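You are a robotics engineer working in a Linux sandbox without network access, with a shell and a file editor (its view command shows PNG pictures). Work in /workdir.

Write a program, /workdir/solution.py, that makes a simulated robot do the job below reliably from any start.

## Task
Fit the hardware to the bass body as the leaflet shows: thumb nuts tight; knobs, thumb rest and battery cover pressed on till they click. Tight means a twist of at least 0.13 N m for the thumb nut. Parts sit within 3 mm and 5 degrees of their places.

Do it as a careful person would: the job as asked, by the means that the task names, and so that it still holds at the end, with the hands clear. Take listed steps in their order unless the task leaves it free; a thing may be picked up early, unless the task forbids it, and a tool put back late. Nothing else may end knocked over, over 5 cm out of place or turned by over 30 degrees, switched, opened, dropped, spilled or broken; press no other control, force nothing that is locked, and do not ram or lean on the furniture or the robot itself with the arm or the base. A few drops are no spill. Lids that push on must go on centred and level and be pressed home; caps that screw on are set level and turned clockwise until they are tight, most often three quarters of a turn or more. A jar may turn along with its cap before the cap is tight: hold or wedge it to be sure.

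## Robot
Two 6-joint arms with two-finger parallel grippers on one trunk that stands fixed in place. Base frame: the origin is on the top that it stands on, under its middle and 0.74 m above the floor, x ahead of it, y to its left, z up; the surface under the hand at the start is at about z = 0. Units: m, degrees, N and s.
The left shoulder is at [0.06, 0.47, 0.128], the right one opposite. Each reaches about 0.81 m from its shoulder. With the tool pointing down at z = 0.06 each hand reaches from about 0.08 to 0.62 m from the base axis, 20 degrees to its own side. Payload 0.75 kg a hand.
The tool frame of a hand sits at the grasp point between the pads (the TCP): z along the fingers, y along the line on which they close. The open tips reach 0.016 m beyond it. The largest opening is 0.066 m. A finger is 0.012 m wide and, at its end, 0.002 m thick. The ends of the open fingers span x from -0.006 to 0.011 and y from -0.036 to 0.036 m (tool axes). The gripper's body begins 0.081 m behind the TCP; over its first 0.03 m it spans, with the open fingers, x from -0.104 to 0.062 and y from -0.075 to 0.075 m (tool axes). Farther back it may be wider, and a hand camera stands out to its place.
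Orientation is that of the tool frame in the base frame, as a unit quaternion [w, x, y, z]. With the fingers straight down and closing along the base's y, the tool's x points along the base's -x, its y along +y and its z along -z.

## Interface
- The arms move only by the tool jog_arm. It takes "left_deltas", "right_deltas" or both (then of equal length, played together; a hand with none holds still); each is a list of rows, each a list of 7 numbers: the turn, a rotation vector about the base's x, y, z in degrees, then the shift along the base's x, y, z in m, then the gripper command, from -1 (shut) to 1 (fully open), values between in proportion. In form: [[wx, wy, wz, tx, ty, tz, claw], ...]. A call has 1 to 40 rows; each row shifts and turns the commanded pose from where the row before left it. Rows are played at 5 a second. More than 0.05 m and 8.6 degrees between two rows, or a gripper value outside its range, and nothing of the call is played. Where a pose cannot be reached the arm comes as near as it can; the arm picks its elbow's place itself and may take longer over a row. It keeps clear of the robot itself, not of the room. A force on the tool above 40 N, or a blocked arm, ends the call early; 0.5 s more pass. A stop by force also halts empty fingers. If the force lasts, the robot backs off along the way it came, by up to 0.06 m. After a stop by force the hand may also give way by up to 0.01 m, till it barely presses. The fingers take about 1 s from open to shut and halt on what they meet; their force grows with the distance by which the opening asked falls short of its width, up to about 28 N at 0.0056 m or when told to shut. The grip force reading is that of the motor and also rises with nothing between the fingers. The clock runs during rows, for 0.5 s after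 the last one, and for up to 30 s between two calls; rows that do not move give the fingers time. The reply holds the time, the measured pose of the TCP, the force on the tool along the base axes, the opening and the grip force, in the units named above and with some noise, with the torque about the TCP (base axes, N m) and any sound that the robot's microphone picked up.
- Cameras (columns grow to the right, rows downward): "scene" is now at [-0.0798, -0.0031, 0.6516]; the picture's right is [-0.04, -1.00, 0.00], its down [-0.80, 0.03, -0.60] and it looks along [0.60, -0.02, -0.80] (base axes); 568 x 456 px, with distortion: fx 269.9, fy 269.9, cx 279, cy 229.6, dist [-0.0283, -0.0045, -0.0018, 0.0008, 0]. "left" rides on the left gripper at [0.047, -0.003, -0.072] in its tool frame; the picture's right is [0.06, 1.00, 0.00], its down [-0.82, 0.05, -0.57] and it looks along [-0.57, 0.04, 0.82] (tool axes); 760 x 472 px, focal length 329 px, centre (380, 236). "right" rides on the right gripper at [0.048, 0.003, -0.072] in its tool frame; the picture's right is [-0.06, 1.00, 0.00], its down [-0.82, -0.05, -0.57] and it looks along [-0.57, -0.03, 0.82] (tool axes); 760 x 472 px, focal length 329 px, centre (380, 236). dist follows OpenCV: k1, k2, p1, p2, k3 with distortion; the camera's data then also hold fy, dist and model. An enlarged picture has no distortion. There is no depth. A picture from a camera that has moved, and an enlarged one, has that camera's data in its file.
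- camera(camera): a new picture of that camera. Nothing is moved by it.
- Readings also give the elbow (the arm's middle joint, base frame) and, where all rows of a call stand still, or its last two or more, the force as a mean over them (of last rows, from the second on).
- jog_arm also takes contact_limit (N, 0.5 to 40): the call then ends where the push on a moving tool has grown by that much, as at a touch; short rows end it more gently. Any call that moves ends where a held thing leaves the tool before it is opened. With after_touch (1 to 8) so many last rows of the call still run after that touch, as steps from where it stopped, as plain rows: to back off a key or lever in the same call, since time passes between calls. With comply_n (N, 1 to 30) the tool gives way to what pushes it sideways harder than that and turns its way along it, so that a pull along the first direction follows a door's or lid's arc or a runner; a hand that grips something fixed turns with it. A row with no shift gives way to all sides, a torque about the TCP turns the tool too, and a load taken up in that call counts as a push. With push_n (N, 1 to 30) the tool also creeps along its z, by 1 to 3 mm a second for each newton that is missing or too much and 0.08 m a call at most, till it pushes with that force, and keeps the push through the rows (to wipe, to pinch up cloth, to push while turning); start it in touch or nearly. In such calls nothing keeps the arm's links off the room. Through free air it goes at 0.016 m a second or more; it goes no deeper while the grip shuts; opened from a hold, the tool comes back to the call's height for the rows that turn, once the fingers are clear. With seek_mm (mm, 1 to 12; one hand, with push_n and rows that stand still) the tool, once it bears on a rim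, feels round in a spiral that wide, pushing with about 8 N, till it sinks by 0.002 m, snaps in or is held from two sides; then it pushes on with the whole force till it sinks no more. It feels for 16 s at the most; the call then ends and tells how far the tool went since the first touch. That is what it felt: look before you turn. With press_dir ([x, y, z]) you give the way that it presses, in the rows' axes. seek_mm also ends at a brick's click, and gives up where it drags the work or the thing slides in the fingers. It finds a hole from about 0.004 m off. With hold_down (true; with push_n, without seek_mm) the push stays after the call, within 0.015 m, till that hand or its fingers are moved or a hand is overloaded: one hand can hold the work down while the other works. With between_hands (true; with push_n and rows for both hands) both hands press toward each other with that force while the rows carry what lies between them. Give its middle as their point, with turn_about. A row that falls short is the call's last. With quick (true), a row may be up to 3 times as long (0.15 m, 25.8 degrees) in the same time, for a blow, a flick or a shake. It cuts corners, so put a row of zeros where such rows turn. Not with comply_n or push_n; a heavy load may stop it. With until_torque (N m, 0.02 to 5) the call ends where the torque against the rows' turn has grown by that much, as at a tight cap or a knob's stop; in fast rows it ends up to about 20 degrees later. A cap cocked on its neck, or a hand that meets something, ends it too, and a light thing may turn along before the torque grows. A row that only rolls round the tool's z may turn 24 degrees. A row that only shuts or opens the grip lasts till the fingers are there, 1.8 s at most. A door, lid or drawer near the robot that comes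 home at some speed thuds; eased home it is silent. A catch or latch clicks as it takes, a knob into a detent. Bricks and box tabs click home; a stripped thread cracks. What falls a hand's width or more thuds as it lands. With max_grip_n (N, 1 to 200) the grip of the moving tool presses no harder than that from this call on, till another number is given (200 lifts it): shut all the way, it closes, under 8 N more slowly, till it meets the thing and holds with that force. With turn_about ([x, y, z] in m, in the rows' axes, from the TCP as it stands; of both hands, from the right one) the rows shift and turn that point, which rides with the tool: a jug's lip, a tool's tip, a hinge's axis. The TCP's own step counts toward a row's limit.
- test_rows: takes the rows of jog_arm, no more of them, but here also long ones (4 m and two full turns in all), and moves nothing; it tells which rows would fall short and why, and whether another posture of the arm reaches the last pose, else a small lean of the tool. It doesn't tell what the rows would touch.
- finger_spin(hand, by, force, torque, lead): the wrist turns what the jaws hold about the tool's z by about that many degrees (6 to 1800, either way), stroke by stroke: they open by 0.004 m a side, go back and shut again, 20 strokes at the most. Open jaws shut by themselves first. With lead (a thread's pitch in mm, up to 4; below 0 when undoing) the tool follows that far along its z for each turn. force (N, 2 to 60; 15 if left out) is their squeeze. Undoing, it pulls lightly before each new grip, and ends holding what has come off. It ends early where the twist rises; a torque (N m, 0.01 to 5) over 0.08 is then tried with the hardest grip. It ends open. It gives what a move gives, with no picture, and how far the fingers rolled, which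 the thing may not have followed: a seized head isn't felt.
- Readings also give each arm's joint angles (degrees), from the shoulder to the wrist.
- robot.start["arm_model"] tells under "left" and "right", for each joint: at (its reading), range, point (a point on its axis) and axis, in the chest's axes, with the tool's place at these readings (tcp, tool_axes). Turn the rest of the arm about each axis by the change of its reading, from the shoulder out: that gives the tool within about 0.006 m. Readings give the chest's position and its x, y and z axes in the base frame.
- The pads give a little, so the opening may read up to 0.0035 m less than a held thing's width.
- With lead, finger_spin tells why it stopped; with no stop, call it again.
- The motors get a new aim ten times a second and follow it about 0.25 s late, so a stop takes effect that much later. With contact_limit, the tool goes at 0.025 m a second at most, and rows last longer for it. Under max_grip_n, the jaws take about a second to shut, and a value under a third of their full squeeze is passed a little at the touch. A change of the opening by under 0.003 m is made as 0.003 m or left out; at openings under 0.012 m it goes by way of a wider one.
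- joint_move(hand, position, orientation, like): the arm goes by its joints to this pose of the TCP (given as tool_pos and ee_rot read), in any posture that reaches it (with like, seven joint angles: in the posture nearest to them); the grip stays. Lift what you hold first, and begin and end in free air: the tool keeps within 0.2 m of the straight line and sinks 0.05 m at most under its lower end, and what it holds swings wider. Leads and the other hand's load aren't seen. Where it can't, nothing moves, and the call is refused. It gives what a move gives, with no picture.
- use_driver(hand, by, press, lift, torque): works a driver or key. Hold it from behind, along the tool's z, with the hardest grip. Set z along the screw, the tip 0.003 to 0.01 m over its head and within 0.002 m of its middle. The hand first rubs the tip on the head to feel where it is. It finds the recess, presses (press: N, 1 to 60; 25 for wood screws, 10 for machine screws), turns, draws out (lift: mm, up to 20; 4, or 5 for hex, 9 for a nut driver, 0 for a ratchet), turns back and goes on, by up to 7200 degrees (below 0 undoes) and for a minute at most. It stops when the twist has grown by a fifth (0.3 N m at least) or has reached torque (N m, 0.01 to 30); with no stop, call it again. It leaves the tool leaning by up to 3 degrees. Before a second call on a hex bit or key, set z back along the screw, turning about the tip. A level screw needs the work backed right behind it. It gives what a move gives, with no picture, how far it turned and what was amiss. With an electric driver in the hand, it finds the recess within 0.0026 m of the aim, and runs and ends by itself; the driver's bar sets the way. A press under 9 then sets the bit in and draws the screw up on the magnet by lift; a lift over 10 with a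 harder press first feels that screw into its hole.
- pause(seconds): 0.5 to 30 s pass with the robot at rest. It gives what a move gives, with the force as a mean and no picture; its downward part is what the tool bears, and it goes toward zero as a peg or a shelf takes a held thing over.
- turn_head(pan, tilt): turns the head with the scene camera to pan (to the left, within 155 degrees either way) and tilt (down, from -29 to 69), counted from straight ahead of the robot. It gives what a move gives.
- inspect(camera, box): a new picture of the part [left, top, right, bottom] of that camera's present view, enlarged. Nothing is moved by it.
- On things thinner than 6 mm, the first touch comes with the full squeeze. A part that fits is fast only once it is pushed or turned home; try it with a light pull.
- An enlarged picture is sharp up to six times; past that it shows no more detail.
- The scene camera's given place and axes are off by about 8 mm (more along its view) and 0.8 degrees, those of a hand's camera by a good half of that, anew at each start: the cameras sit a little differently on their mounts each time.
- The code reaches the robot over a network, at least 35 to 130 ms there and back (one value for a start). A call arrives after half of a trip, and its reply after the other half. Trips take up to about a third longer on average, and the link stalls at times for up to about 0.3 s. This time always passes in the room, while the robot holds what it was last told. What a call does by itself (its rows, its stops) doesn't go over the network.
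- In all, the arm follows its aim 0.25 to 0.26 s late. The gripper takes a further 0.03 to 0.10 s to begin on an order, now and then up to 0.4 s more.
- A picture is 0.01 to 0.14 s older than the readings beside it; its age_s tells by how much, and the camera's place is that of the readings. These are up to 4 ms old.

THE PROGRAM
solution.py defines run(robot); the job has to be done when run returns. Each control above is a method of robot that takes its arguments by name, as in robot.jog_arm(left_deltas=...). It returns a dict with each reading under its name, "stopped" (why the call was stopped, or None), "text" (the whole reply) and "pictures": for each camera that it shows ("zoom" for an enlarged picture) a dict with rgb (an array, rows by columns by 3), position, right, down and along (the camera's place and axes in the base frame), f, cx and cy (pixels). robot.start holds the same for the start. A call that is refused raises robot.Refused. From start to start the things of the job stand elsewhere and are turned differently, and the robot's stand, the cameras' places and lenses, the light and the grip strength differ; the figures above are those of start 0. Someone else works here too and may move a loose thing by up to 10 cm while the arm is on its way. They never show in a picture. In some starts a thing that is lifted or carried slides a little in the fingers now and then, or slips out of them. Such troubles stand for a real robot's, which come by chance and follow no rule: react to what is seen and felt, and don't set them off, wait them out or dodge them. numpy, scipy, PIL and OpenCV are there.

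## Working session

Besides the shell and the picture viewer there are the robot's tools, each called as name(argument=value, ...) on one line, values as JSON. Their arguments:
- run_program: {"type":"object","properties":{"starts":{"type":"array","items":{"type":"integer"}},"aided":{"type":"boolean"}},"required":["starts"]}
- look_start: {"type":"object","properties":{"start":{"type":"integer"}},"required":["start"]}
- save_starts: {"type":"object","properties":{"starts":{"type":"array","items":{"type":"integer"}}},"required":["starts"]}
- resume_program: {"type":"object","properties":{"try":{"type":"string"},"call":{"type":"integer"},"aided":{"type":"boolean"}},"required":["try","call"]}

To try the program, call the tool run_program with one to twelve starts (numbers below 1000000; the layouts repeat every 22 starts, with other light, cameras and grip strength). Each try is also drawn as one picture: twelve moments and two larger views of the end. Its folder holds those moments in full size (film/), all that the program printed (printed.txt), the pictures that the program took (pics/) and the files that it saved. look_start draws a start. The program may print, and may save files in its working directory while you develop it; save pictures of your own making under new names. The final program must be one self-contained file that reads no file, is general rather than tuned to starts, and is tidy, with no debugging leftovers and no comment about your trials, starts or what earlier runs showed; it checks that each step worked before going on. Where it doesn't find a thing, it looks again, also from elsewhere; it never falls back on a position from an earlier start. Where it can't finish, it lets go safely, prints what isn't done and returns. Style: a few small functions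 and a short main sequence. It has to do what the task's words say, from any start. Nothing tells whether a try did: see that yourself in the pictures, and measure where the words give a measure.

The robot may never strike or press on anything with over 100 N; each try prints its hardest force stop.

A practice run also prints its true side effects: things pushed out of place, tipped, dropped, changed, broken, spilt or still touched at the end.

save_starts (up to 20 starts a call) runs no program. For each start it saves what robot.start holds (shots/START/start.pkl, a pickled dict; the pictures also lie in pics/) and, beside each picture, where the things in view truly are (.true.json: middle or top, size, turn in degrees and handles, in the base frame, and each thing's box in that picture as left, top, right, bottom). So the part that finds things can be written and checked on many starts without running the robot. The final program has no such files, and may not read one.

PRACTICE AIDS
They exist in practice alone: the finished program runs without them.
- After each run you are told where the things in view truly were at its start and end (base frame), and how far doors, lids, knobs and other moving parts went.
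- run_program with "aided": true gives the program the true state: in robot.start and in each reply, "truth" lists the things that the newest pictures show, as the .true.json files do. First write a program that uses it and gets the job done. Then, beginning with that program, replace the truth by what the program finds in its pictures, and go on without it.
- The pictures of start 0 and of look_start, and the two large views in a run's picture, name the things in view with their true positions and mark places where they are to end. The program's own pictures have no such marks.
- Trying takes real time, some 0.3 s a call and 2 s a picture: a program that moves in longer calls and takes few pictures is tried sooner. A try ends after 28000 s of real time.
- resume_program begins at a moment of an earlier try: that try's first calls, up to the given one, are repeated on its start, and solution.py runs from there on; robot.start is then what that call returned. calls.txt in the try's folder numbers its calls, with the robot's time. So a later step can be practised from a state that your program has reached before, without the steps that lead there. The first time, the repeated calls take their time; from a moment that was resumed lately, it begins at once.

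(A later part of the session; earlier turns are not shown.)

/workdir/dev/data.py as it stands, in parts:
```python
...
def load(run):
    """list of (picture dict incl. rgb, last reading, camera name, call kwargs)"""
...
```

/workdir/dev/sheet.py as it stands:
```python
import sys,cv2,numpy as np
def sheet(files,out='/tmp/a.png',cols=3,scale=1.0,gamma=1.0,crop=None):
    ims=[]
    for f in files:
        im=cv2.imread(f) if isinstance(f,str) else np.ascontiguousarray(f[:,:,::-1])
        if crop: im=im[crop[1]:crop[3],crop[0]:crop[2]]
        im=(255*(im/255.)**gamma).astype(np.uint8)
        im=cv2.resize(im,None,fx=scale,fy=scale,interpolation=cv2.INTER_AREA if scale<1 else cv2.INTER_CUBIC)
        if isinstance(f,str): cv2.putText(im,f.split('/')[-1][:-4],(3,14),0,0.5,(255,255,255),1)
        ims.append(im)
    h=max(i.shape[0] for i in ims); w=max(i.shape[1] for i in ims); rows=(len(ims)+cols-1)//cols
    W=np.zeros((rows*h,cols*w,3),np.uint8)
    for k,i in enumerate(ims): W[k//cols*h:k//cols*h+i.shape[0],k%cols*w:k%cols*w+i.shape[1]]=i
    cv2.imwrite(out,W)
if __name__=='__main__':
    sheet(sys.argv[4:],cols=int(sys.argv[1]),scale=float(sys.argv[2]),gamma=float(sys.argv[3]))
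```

run_program(starts=[2], aided=true)

```text
start 2: the program ran to its end; ended at 51 s after 36 calls; force stops 0; side effects: none; picture: runs/008_start2/film.png
truly, at the start (base frame, m): bass body middle [0.376, 0.029, 0.028], turned -90.0 degrees; pickup middle [0.195, 0.386, 0.014], turned 178.0 degrees; pickup middle [0.31, 0.308, 0.014], turned -78.0 degrees; preamp module middle [0.458, 0.28, 0.009], turned 36.0 degrees; block battery middle [0.611, 0.506, 0.009], turned -157.0 degrees; bridge plate middle [0.437, -0.221, 0.006], turned -89.0 degrees; saddle middle [0.56, -0.385, 0.009], turned 39.0 degrees; saddle middle [0.253, -0.371, 0.009], turned -148.0 degrees; saddle middle [0.198, -0.231, 0.009], turned -126.0 degrees; saddle middle [0.251, -0.482, 0.009], turned 161.0 degrees; control plate middle [0.317, -0.329, 0.016], turned -88.0 degrees; battery cover middle [0.311, 0.518, 0.006], turned -149.0 degrees; thumb rest middle [0.096, 0.22, 0.008], turned -85.0 degrees; dome knob middle [0.578, 0.376, 0.009], turned -140.0 degrees; dome knob middle [0.425, 0.37, 0.009], turned 90.0 degrees; dome knob middle [0.478, 0.482, 0.009], turned 98.0 degrees
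truly, at the end (base frame, m): bass body middle [0.376, 0.029, 0.028], turned -90.0 degrees; pickup middle [0.195, 0.386, 0.014], turned 178.0 degrees; pickup middle [0.31, 0.308, 0.014], turned -78.0 degrees; block battery middle [0.611, 0.506, 0.009], turned -157.0 degrees; bridge plate middle [0.437, -0.221, 0.006], turned -89.0 degrees; saddle middle [0.56, -0.385, 0.009], turned 39.0 degrees; saddle middle [0.253, -0.371, 0.009], turned -148.0 degrees; saddle middle [0.198, -0.231, 0.009], turned -126.0 degrees; saddle middle [0.251, -0.482, 0.009], turned 161.0 degrees; control plate middle [0.317, -0.329, 0.016], turned -88.0 degrees; battery cover middle [0.311, 0.518, 0.006], turned -149.0 degrees; thumb rest middle [0.096, 0.22, 0.008], turned -85.0 degrees; dome knob middle [0.578, 0.376, 0.009], turned -140.0 degrees; thumb nut middle [0.416, -0.482, 0.008], turned 2.0 degrees; thumb nut middle [0.498, -0.361, 0.008], turned -113.0 degrees; thumb nut middle [0.538, -0.506, 0.008], turned -125.0 degrees
```

```bash
cd /workdir/runs/008_start2/pics; python3 /workdir/dev/sheet.py 4 0.62 0.6 $(ls *.png | grep -v ^000)
```

```text
(no output)
```

View /tmp/a.png

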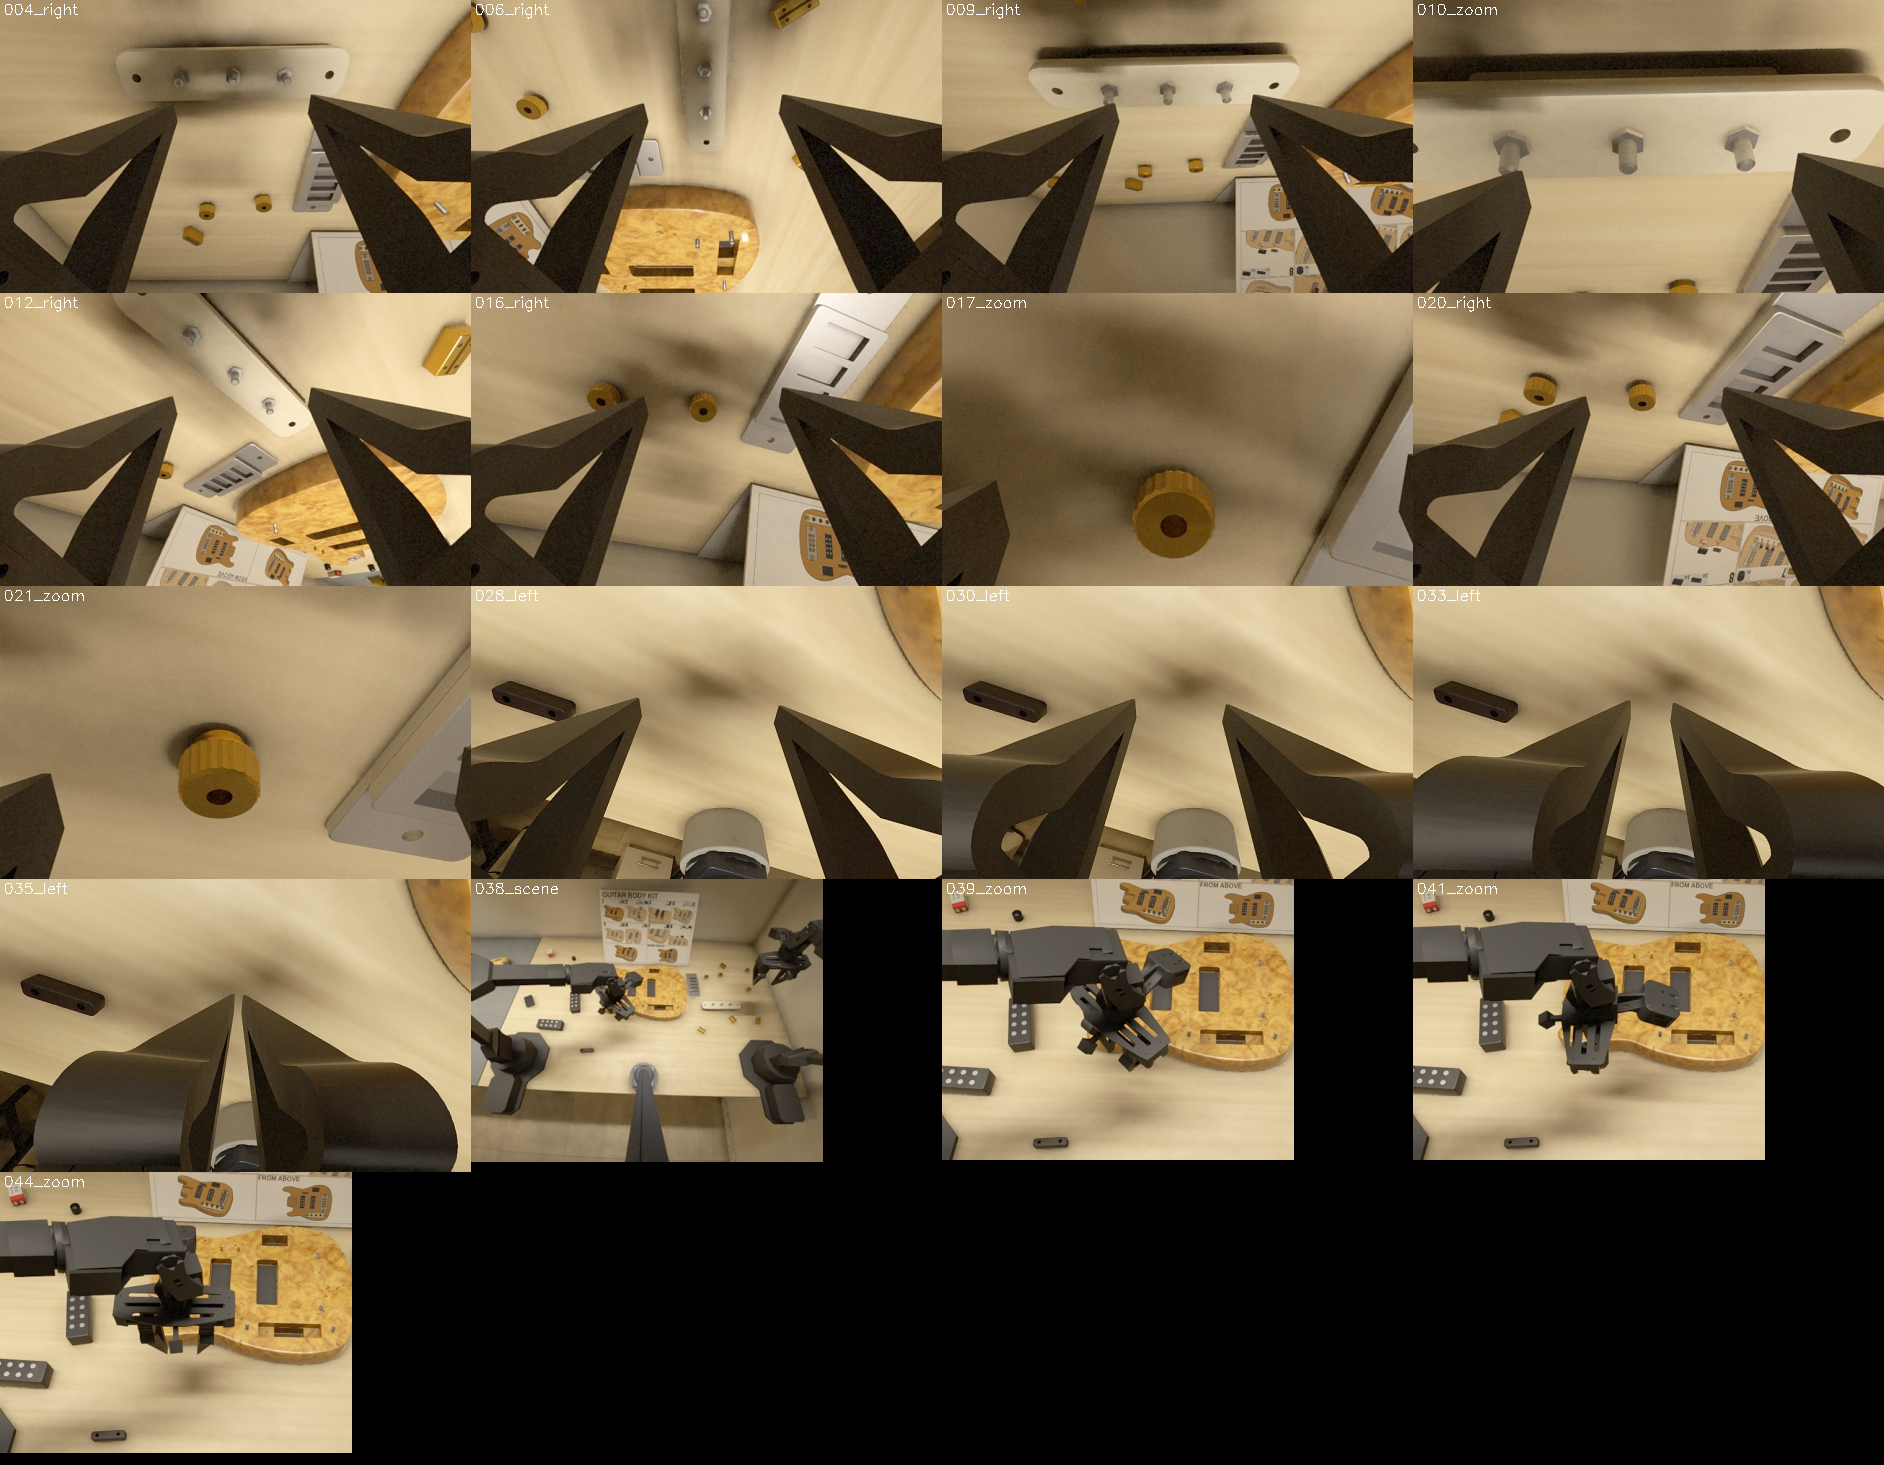

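```bash
cd /workdir && ls && ls dev runs && wc -l dev/*.py
```

```text
dev
pics
runs
shots
solution.py
start0
dev:
__pycache__
ba.py
ba2.py
ba3.py
ba4.py
base.py
data.py
kin.py
meas.py
sheet.py

runs:
002_start0
003_start0
004_start0
004_start15
004_start4
004_start7
005_start0
006_start0
006_start22
007_start22
007_start23
007_start24
007_start25
007_start26
007_start27
007_start28
007_start29
007_start30
007_start31
007_start32
007_start33
008_start2
   58 dev/ba.py
   31 dev/ba2.py
   31 dev/ba3.py
   20 dev/ba4.py
   22 dev/base.py
   24 dev/data.py
   60 dev/kin.py
   34 dev/meas.py
   16 dev/sheet.py
  296 total
```

```bash
cd /workdir && cat dev/base.py dev/kin.py dev/data.py dev/ba.py dev/sheet.py
```

```text
import numpy as np, pickle, time, os
from scipy.spatial.transform import Rotation as Rot
class Log:
    def __init__(s, robot):
        s.r=robot; s.start=robot.start; s.Refused=robot.Refused; s.log=[('start',{},s.strip(robot.start))]; s.last=robot.start
    def strip(s,r):
        r=dict(r); r['pictures']={c:{k:v for k,v in p.items() if k!='rgb'} for c,p in r.get('pictures',{}).items()}; return r
    def __getattr__(s,n):
        f=getattr(s.r,n)
        def g(**k):
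            r=f(**k); s.log.append((n,k,s.strip(r)))
            if 'left_tool_pos' in r: s.last=r
            return r
        return g
    def save(s): pickle.dump(s.log,open('log.pkl','wb'))
def down(yaw): return Rot.from_euler('z',yaw,degrees=True)*Rot.from_matrix(np.diag([-1.,1,-1]))
def pose(r,h):
    q=r[h+'_ee_rot']; return np.array(r[h+'_tool_pos']),Rot.from_quat([q[1],q[2],q[3],q[0]])
def go(rb,h,p,R,claw=1,step=0.03,**k):
    p0,R0=pose(rb.last,h); d=np.array(p)-p0; w=np.degrees((R*R0.inv()).as_rotvec())
    n=int(max(np.ceil(np.linalg.norm(d)/step),np.ceil(np.linalg.norm(w)/8),1))
    return rb.jog_arm(**{h+'_deltas':[list(w/n)+list(d/n)+[claw]]*n},**k)
import numpy as np
from scipy.spatial.transform import Rotation as Rot
def T(R=np.eye(3),p=(0,0,0)):
    M=np.eye(4); M[:3,:3]=R; M[:3,3]=p; return M
def rv(v): return Rot.from_rotvec(v).as_matrix()
def Rz(a): return rv([0,0,np.radians(a)])
def Ry(a): return rv([0,np.radians(a),0])
def Rx(a): return rv([np.radians(a),0,0])
DOWN=np.diag([-1.,1,-1])
IDX=[0,1,3,4,5,6]
def read_pose(r,h):
    q=r[h+'_ee_rot']; return T(Rot.from_quat([q[1],q[2],q[3],q[0]]).as_matrix(),r[h+'_tool_pos'])
def read_q(r,h): return np.radians(np.array(r[h+'_joint angles'])[IDX])
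def cam_pose(p):
    R=np.array([p['right'],p['down'],p['along']],float).T
    u,_,v=np.linalg.svd(R); return T(u@v,p['position'])
class Kin:
    def __init__(s,start,h):
        m=start['arm_model'][h]; s.q0=np.radians(np.array(m['at'])[IDX]); s.lim=np.radians(np.array(m['range'])[IDX])
        s.pt=np.array(m['point'])[IDX]+start['chest position']; a=np.array(m['axis'])[IDX]; s.ax=a/np.linalg.norm(a,axis=1)[:,None]
        u,_,v=np.linalg.svd(np.array(m['tool_axes']).T)
        s.M=T(u@v,np.array(m['tcp'])+start['chest position'])
    def fk(s,q,jac=False):
        A=np.eye(4); ax=[]; pt=[]
        for i in range(6):
            ax.append(A[:3,:3]@s.ax[i]); pt.append(A[:3,:3]@s.pt[i]+A[:3,3])
            R=rv(s.ax[i]*(q[i]-s.q0[i])); A=A@T(R,s.pt[i]-R@s.pt[i])
        A=A@s.M
        if not jac: return A
        ax=np.array(ax); pt=np.array(pt)
        return A,np.vstack([ax.T,np.cross(ax,A[:3,3]-pt).T]),pt
    def ik(s,G,q,n=30):
        q=np.array(q,float)
        for _ in range(n):
            A,J,_p=s.fk(q,True); e=diff(G,A)
            if np.abs(e).max()<1e-7: break
            d=np.linalg.solve(J.T@J+1e-6*np.eye(6),J.T@e); d*=min(1,0.4/np.abs(d).max()); q=q+d
        return q
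def diff(G,A): return np.r_[Rot.from_matrix(G[:3,:3]@A[:3,:3].T).as_rotvec(),G[:3,3]-A[:3,3]]
def show(d): return f"{np.round(np.degrees(d[:3]),2)} {np.round(d[3:]*1000,1)}"
class Arm:
    def __init__(s,rb,h):
        s.rb=rb; s.h=h; s.k=Kin(rb.start,h); s.cmd=read_pose(rb.start,h); s.claw=1
    def rows(s,G,step=0.03,turn=8):
        d=diff(G,s.cmd); n=int(max(np.ceil(np.linalg.norm(d[3:])/step),np.ceil(np.degrees(np.linalg.norm(d[:3]))/turn),1))
        return [list(np.degrees(d[:3])/n)+list(d[3:]/n)+[s.claw]]*n
    def go(s,G,step=0.03,turn=8,hold=0,**k):
        r=s.rb.jog_arm(**{s.h+'_deltas':s.rows(G,step,turn)+[[0]*6+[s.claw]]*hold},**k); s.cmd=G.copy(); return r
    def jump(s,G,like=None):
        x,y,z,w=Rot.from_matrix(G[:3,:3]).as_quat()
        k={} if like is None else {'like':like}
        r=s.rb.joint_move(hand=s.h,position=list(G[:3,3]),orientation=[w,x,y,z],**k); s.cmd=G.copy(); return r
def tool(p,yaw=0,lean=0): return T(Rz(yaw)@Ry(-lean)@DOWN,p)
def zoom_on(rb,cam,pic,P,k):
    C=cam_pose(pic); x=C[:3,:3].T@(np.array(P)-C[:3,3]); u=x[:2]/x[2]
    if 'dist' in pic:
        r2=u@u; u=u*(1+pic['dist'][0]*r2+pic['dist'][1]*r2*r2)
    u=u*pic['f']+[pic['cx'],pic['cy']]; H,W=pic['rgb'].shape[:2]; w,h=W/k/2,H/k/2
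    u=np.clip(u,[w,h],[W-w,H-h])
    return rb.inspect(camera=cam,box=[int(u[0]-w),int(u[1]-h),int(u[0]+w),int(u[1]+h)])
import pickle,glob,json,os,cv2,numpy as np
from kin import *
def load(run):
    """list of (picture dict incl. rgb, last reading, camera name, call kwargs)"""
    L=pickle.load(open(run+'/log.pkl','rb')); files=sorted(glob.glob(run+'/pics/*.png')); out=[]; last=L[0][2]
    files=[f for f in files if not os.path.basename(f).startswith('000')]; i=0
    for n,k,r in L[1:]:
        if 'left_tool_pos' in r: last=r
        for c,p in r['pictures'].items():
            p=dict(p); p['file']=files[i]; p['rgb']=cv2.imread(files[i])[:,:,::-1].copy(); i+=1
            out.append(dict(pic=p,read=last,cam=k['camera'],kind=n,truth=r.get('truth')))
    return L,out
def Kof(p): return np.array([[p['f'],0,p['cx']],[0,p['f'],p['cy']],[0,0,1.]])
def proj(p,C,P):
    x=(np.atleast_2d(P)-C[:3,3])@C[:3,:3]; return x[:,:2]/x[:,2:]*p['f']+[p['cx'],p['cy']]
def Hplane(p,C,z,x0,y0,res):
    W=np.linalg.inv(C); M=np.array([[res,0,x0],[0,-res,y0],[0,0,z],[0,0,1.]]); return Kof(p)@W[:3]@M
def ortho(p,C,z,x0,y0,res,w,h,img=None):
    H=Hplane(p,C,z,x0,y0,res); img=p['rgb'] if img is None else img
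    o=cv2.warpPerspective(img,H,(w,h),flags=cv2.INTER_CUBIC|cv2.WARP_INVERSE_MAP)
    m=cv2.warpPerspective(np.ones(img.shape[:2],np.uint8),H,(w,h),flags=cv2.INTER_NEAREST|cv2.WARP_INVERSE_MAP)
    xx,yy=np.meshgrid(np.arange(w),np.arange(h)); m[(H[2,0]*xx+H[2,1]*yy+H[2,2])<=0.01]=0
    return o,m
def save(name,img): cv2.imwrite(name,np.ascontiguousarray(img[:,:,::-1]) if img.ndim==3 else img)
import sys; sys.path.insert(0,'/workdir/dev')
from data import *
X0,Y0=-0.22,0.16; ZT=0.042
def flat(o,m,res):
    g=np.log(o[...,:2].astype(np.float32).mean(2)+10); m=m.astype(np.float32)
    wood=(o[...,0].astype(int)>30)&(o[...,0]>o[...,2]*1.15); m=m*wood
    b=lambda a,s: cv2.GaussianBlur(a*m,(0,0),s/res)/(cv2.GaussianBlur(m,(0,0),s/res)+1e-6)
    return (b(g,max(0.0005,0.6*res))-b(g,0.003))*m,m
def match(ref,rm,cur,cm,half,s,step):
    out=[]; h,w=ref.shape
    for y in range(half+s,h-half-s,step):
        for x in range(half+s,w-half-s,step):
            if cm[y-half:y+half+1,x-half:x+half+1].mean()<0.98 or rm[y-half:y+half+1,x-half:x+half+1].mean()<(0.98 if s<8 else 0.8): continue
            c=cv2.matchTemplate(cur[y-half-s:y+half+s+1,x-half-s:x+half+s+1],ref[y-half:y+half+1,x-half:x+half+1],cv2.TM_CCOEFF_NORMED)
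            _,v,_,(i,j)=cv2.minMaxLoc(c)
            if v<0.6 or not(0<i<2*s and 0<j<2*s): continue
            n=c[j-1:j+2,i-1:i+2]; g=np.array([n[1,2]-n[1,0],n[2,1]-n[0,1]])/2; xy=(n[2,2]+n[0,0]-n[0,2]-n[2,0])/4
            d=-np.linalg.solve([[n[1,2]+n[1,0]-2*v,xy],[xy,n[2,1]+n[0,1]-2*v]],g)
            if np.abs(d).max()>1: continue
            out.append((x,y,x+i-s+d[0],y+j-s+d[1],v))
    return np.array(out)
def track(p,C,refs,levels=((0.0012,12,28,8),(0.0012,10,5,10),(0.0004,15,4,20),(0.0004,15,3,20)),solve=True):
    for res,half,s,step in levels:
        w,h=int(0.44/res),int(0.32/res)
        cur,cm=flat(*ortho(p,C,ZT,X0,Y0,res,w,h),res); ref,rm=refs[res]
        M=match(ref,rm,cur,cm,half,s,step)
        if len(M)<8: return None
        P=np.c_[X0+M[:,0]*res,Y0-M[:,1]*res,np.full(len(M),ZT)]; Q=np.c_[X0+M[:,2]*res,Y0-M[:,3]*res,np.full(len(M),ZT)]
        u=proj(p,C,Q)
        H,inl=cv2.findHomography(M[:,:2],M[:,2:4],cv2.RANSAC,2.0 if s>3 else 1.0); inl=inl.ravel()>0
        W=np.linalg.inv(C); r,t=cv2.solvePnPRefineLM(P[inl],u[inl],Kof(p),None,cv2.Rodrigues(W[:3,:3])[0],W[:3,3].reshape(3,1).copy())
        if solve: C=np.linalg.inv(T(cv2.Rodrigues(r)[0],t.ravel()))
    return C,P[inl],u[inl]
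def mosaic(views,res,z=ZT):
    w,h=int(0.44/res),int(0.32/res); S=np.zeros((h,w,3)); N=np.zeros((h,w))+1e-9
    for p,C in views:
        o,m=ortho(p,C,z,X0,Y0,res,w,h); wt=np.minimum(cv2.distanceTransform(cv2.erode(m,np.ones((5,5))),cv2.DIST_L2,3),100); S+=o*wt[...,None]; N+=wt
    return (S/N[...,None]).astype(np.uint8),(N>1e-6).astype(np.uint8)
if __name__=='__main__':
    D={}
    for s in (0,4,7,15):
        L,V=load(f'/workdir/runs/004_start{s}'); b=L[0][2]['truth'][0]; assert b['name']=='bass body'
        B=T(Rz(b['yaw']),[*b['centre'][:2],0])
        for v in V: v['C0']=np.linalg.inv(B)@cam_pose(v['pic']); v['B']=B
        D[s]=V
    vs=[(v['pic'],v['C0']) for v in D[0][2:8]]
    refs={res:flat(*mosaic(vs,res),res) for res in (0.0012,0.0004)}
    save('/tmp/a.png',mosaic(vs,0.0004)[0])
    obs=[]
    for s,V in D.items():
        for i,v in enumerate(V):
            if i<2: continue
            r=track(v['pic'],v['C0'],refs)
            if r is None or len(r[1])<30: print(s,i,'fail'); continue
            e=np.linalg.norm(proj(v['pic'],r[0],r[1])-r[2],axis=1)
            obs.append(dict(s=s,i=i,cam=v['cam'],C=r[0],C0=v['C0'],P=r[1],u=r[2],pic={k:x for k,x in v['pic'].items() if k!='rgb'},B=v['B'],read=v['read']))
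            if s==4: print(s,i,v['cam'],len(e),round(np.median(e),2),show(diff(r[0],v['C0'])))
    pickle.dump(obs,open('/tmp/obs.pkl','wb'))
import sys,cv2,numpy as np
def sheet(files,out='/tmp/a.png',cols=3,scale=1.0,gamma=1.0,crop=None):
    ims=[]
    for f in files:
        im=cv2.imread(f) if isinstance(f,str) else np.ascontiguousarray(f[:,:,::-1])
        if crop: im=im[crop[1]:crop[3],crop[0]:crop[2]]
        im=(255*(im/255.)**gamma).astype(np.uint8)
        im=cv2.resize(im,None,fx=scale,fy=scale,interpolation=cv2.INTER_AREA if scale<1 else cv2.INTER_CUBIC)
        if isinstance(f,str): cv2.putText(im,f.split('/')[-1][:-4],(3,14),0,0.5,(255,255,255),1)
        ims.append(im)
    h=max(i.shape[0] for i in ims); w=max(i.shape[1] for i in ims); rows=(len(ims)+cols-1)//cols
    W=np.zeros((rows*h,cols*w,3),np.uint8)
    for k,i in enumerate(ims): W[k//cols*h:k//cols*h+i.shape[0],k%cols*w:k%cols*w+i.shape[1]]=i
    cv2.imwrite(out,W)
if __name__=='__main__':
    sheet(sys.argv[4:],cols=int(sys.argv[1]),scale=float(sys.argv[2]),gamma=float(sys.argv[3]))
```

View /workdir/start0/pics/000_scene.png

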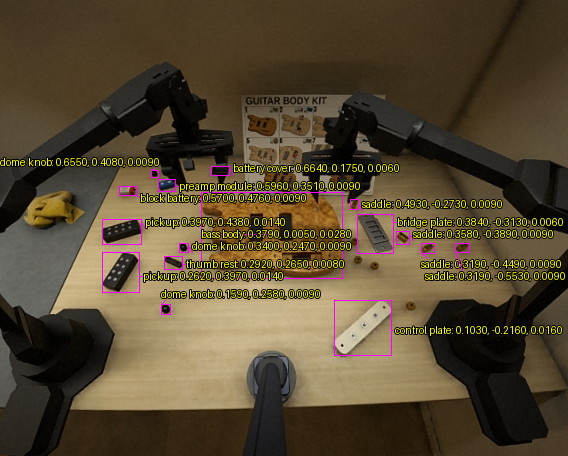

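```bash
cd /workdir && ls runs/005_start0/pics/*.png | wc -l && python3 dev/sheet.py 6 0.4 0.8 $(ls runs/005_start0/pics/*.png | grep -v 000_) && cat shots/0/pics/*scene*.true.json | head -c 2500; ls shots/0 shots/0/pics
```

```text
58
{"time_s": 0.0, "things": [{"name": "bass body", "centre": [0.379, 0.005, 0.028], "size": [0.413, 0.284, 0.056], "yaw": -90.0, "tilt": 0, "foot_top_z": [0.0, 0.056], "box": [201, 192, 342, 278]}, {"name": "pickup", "centre": [0.262, 0.397, 0.014], "size": [0.038, 0.1, 0.028], "yaw": -105.0, "tilt": 0, "foot_top_z": [0.0, 0.028], "box": [102, 252, 139, 292]}, {"name": "pickup", "centre": [0.397, 0.438, 0.014], "size": [0.038, 0.1, 0.028], "yaw": 21.0, "tilt": 0, "foot_top_z": [0.0, 0.028], "box": [102, 219, 141, 244]}, {"name": "preamp module", "centre": [0.596, 0.351, 0.009], "size": [0.05, 0.026, 0.018], "yaw": -68.0, "tilt": 0, "foot_top_z": [0.0, 0.018], "box": [158, 179, 175, 191]}, {"name": "block battery", "centre": [0.57, 0.476, 0.009], "size": [0.048, 0.026, 0.018], "yaw": -88.0, "tilt": 0, "foot_top_z": [0.0, 0.018], "box": [119, 186, 136, 195]}, {"name": "bridge plate", "centre": [0.384, -0.313, 0.006], "size": [0.052, 0.138, 0.012], "yaw": -78.0, "tilt": 0, "foot_top_z": [0.0, 0.012], "box": [357, 214, 393, 253]}, {"name": "saddle", "centre": [0.358, -0.389, 0.009], "size": [0.03, 0.014, 0.017], "yaw": -141.0, "tilt": 0, "foot_top_z": [0.0, 0.017], "box": [396, 231, 409, 244]}, {"name": "saddle", "centre": [0.319, -0.449, 0.009], "size": [0.03, 0.014, 0.017], "yaw": -68.0, "tilt": 0, "foot_top_z": [0.0, 0.017], "box": [421, 243, 434, 253]}, {"name": "saddle", "centre": [0.493, -0.273, 0.009], "size": [0.03, 0.014, 0.017], "yaw": 152.0, "tilt": 0, "foot_top_z": [0.0, 0.017], "box": [350, 199, 358, 209]}, {"name": "saddle", "centre":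 [0.319, -0.553, 0.009], "size": [0.03, 0.014, 0.017], "yaw": 113.0, "tilt": 0, "foot_top_z": [0.0, 0.017], "box": [455, 243, 469, 252]}, {"name": "control plate", "centre": [0.103, -0.216, 0.016], "size": [0.17, 0.038, 0.032], "yaw": -54.0, "tilt": 0, "foot_top_z": [0.0, 0.033], "box": [334, 300, 391, 355]}, {"name": "battery cover", "centre": [0.664, 0.175, 0.006], "size": [0.058, 0.036, 0.012], "yaw": 88.0, "tilt": 0, "foot_top_z": [0.0, 0.013], "box": [211, 166, 229, 175]}, {"name": "thumb rest", "centre": [0.292, 0.265, 0.008], "size": [0.052, 0.014, 0.015], "yaw": -115.0, "tilt": 0, "foot_top_z": [0.0, 0.015], "box": [164, 256, 182, 269]}, {"name": "dome knob", "centre": [0.159, 0.258, 0.009], "size": [0.02, 0.019, 0.018], "yaw": 24.0, "tilt": 0, "foot_top_z": [0.0, 0.018], "box": [161, 304, 170, 314]}, {"name": "dome knob", "centre": [0.34, 0.247, 0.009], "size": [0.02, 0.019, 0.018], "yaw": -77.0, "tilt": 0, "fshots/0:
pics
start.pkl

shots/0/pics:
000_left.json
000_left.png
000_left.true.json
000_right.json
000_right.png
000_right.true.json
000_scene.json
000_scene.png
000_scene.true.json
```

View /tmp/a.png

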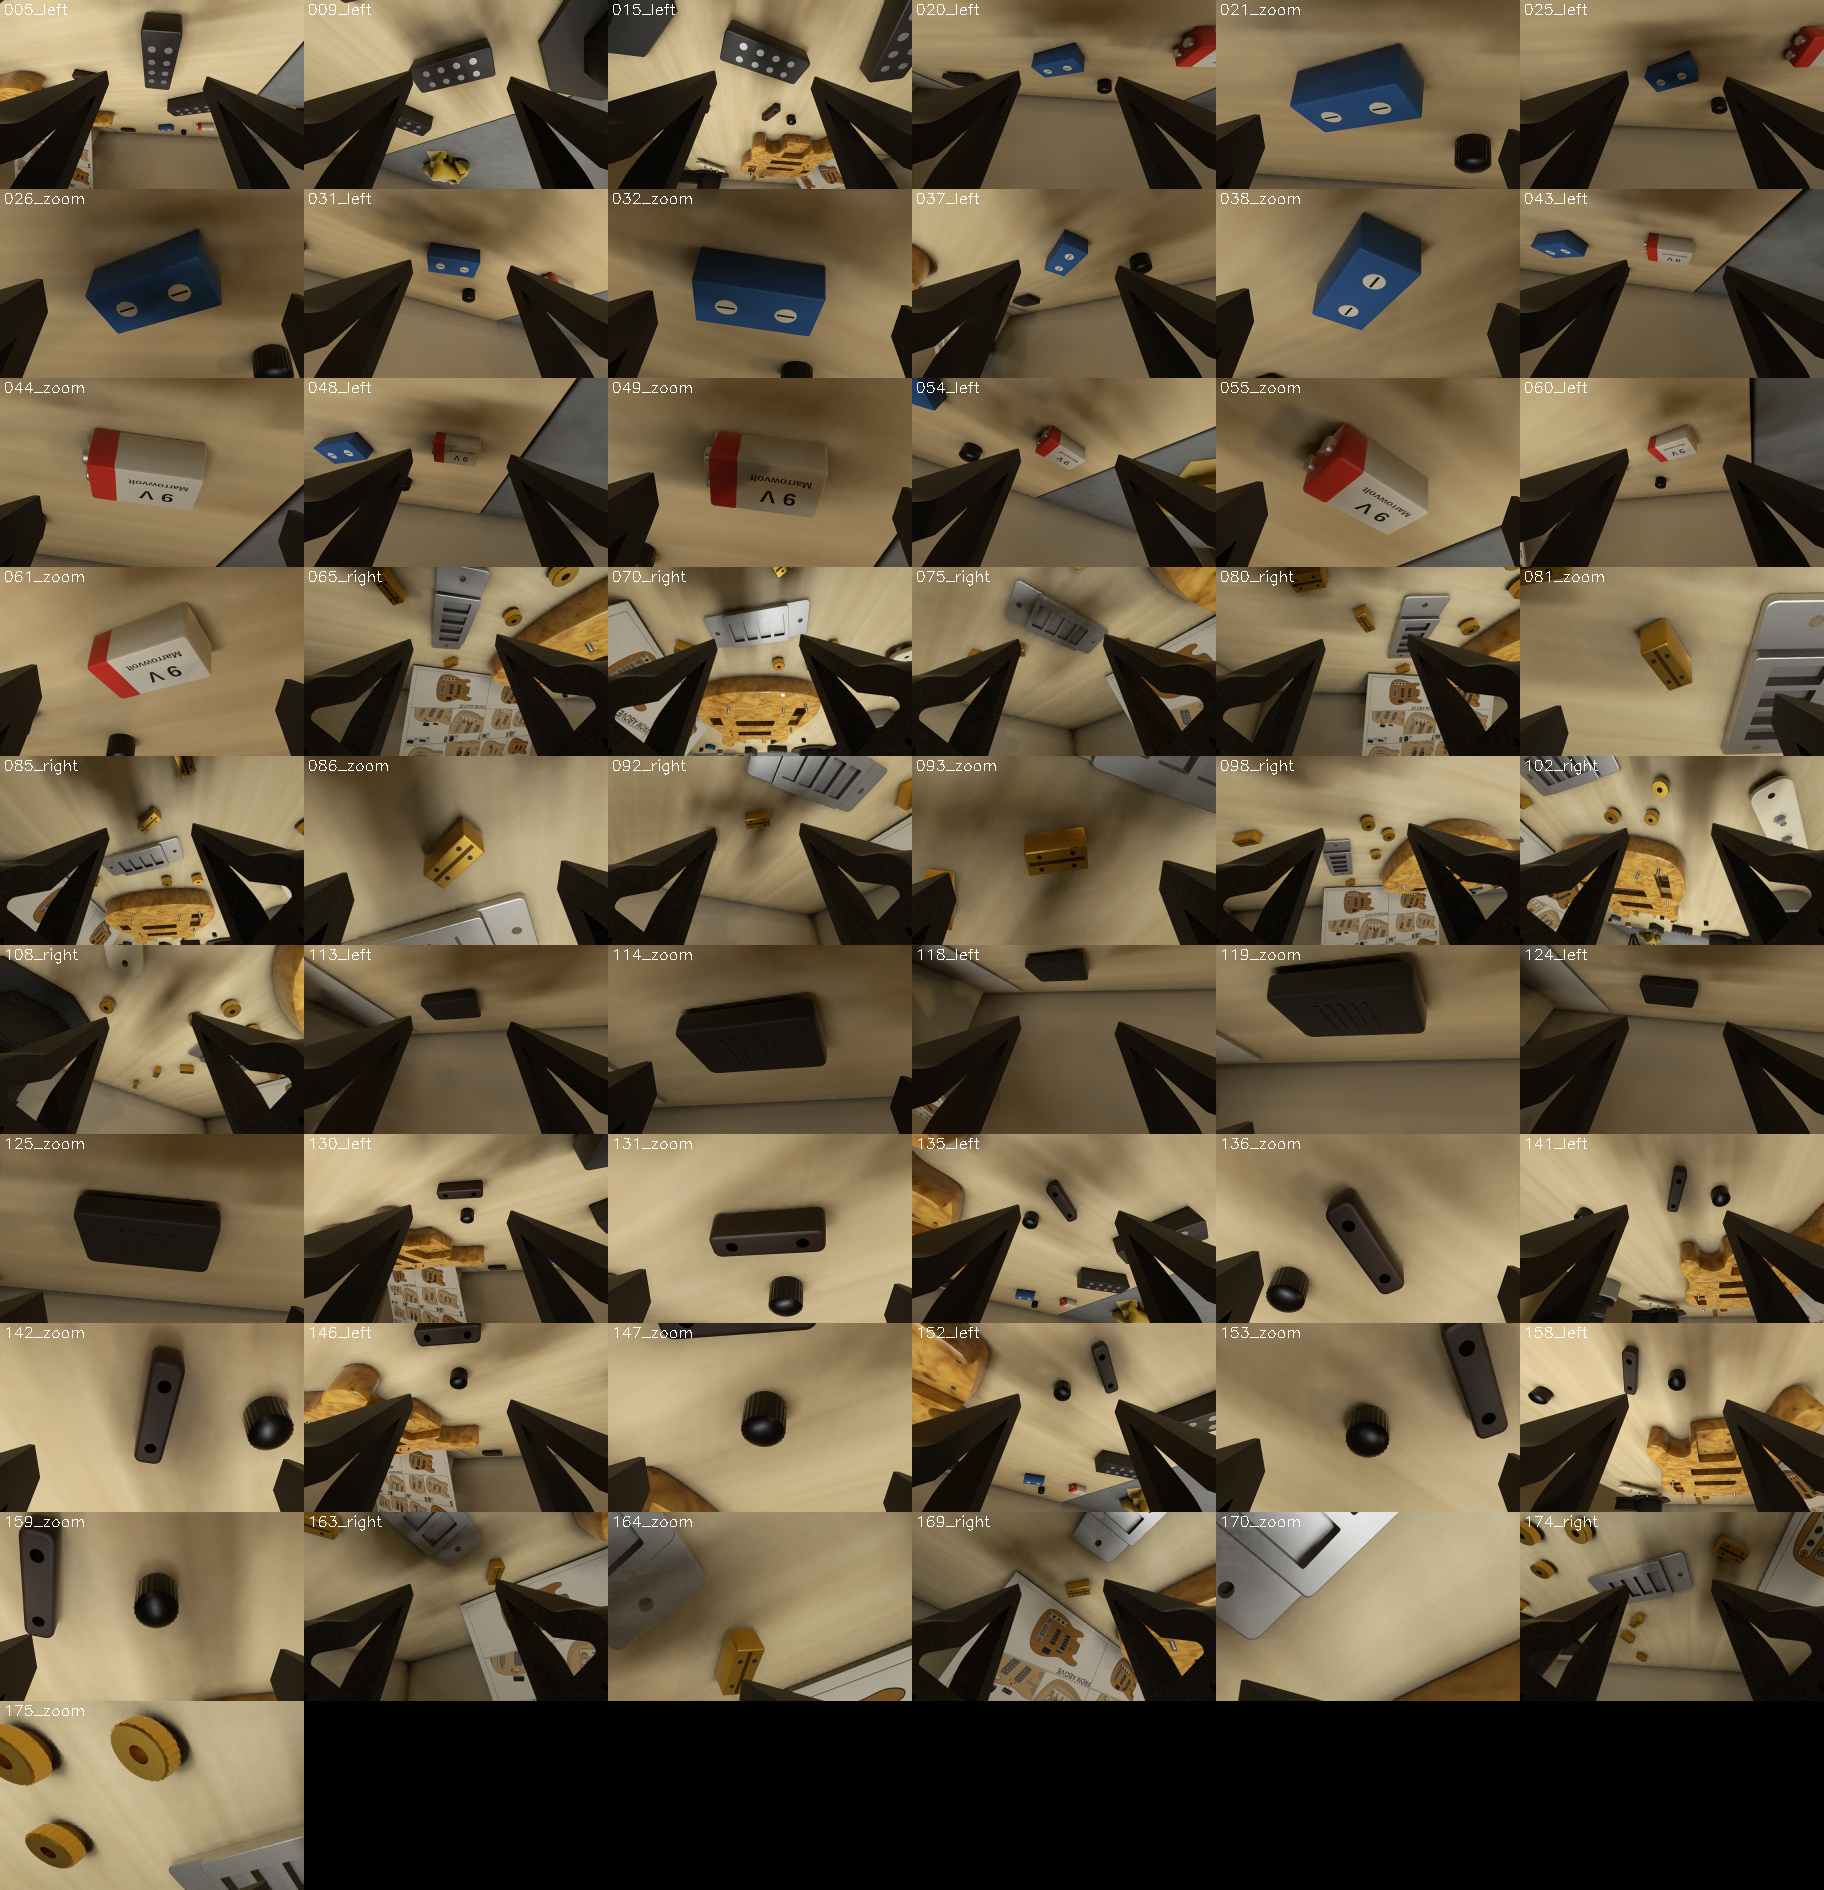

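```bash
cd /workdir && ls runs/008_start2/pics/*.png | xargs -n1 basename | tr '\n' ' ' && python3 dev/sheet.py 2 1.0 0.55 runs/008_start2/pics/028_*.png runs/008_start2/pics/030_*.png runs/008_start2/pics/033_*.png runs/008_start2/pics/035_*.png; python3 - <<'E'
import sys; sys.path.insert(0,'/workdir/dev')
from data import *
L,V=load('/workdir/runs/008_start2')
for v in V: print(v['pic']['file'][-14:],v['cam'],round(v['pic']['f']),v['read']['left_grip_width'],end=' | ')
E
```

```text
000_left.png 000_right.png 000_scene.png 004_right.png 006_right.png 009_right.png 010_zoom.png 012_right.png 016_right.png 017_zoom.png 020_right.png 021_zoom.png 028_left.png 030_left.png 033_left.png 035_left.png 038_scene.png 039_zoom.png 041_zoom.png 044_zoom.png /004_right.png right 329 0.0659 | /006_right.png right 329 0.0659 | /009_right.png right 329 0.0659 | s/010_zoom.png right 659 0.0659 | /012_right.png right 329 0.0659 | /016_right.png right 329 0.0659 | s/017_zoom.png right 985 0.0659 | /020_right.png right 329 0.0659 | s/021_zoom.png right 989 0.0659 | s/028_left.png left 329 0.0659 | s/030_left.png left 329 0.043 | s/033_left.png left 329 0.02 | s/035_left.png left 329 0.0041 | /038_scene.png scene 278 0.043 | s/039_zoom.png scene 681 0.043 | s/041_zoom.png scene 681 0.043 | s/044_zoom.png scene 681 0.043 | 
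```

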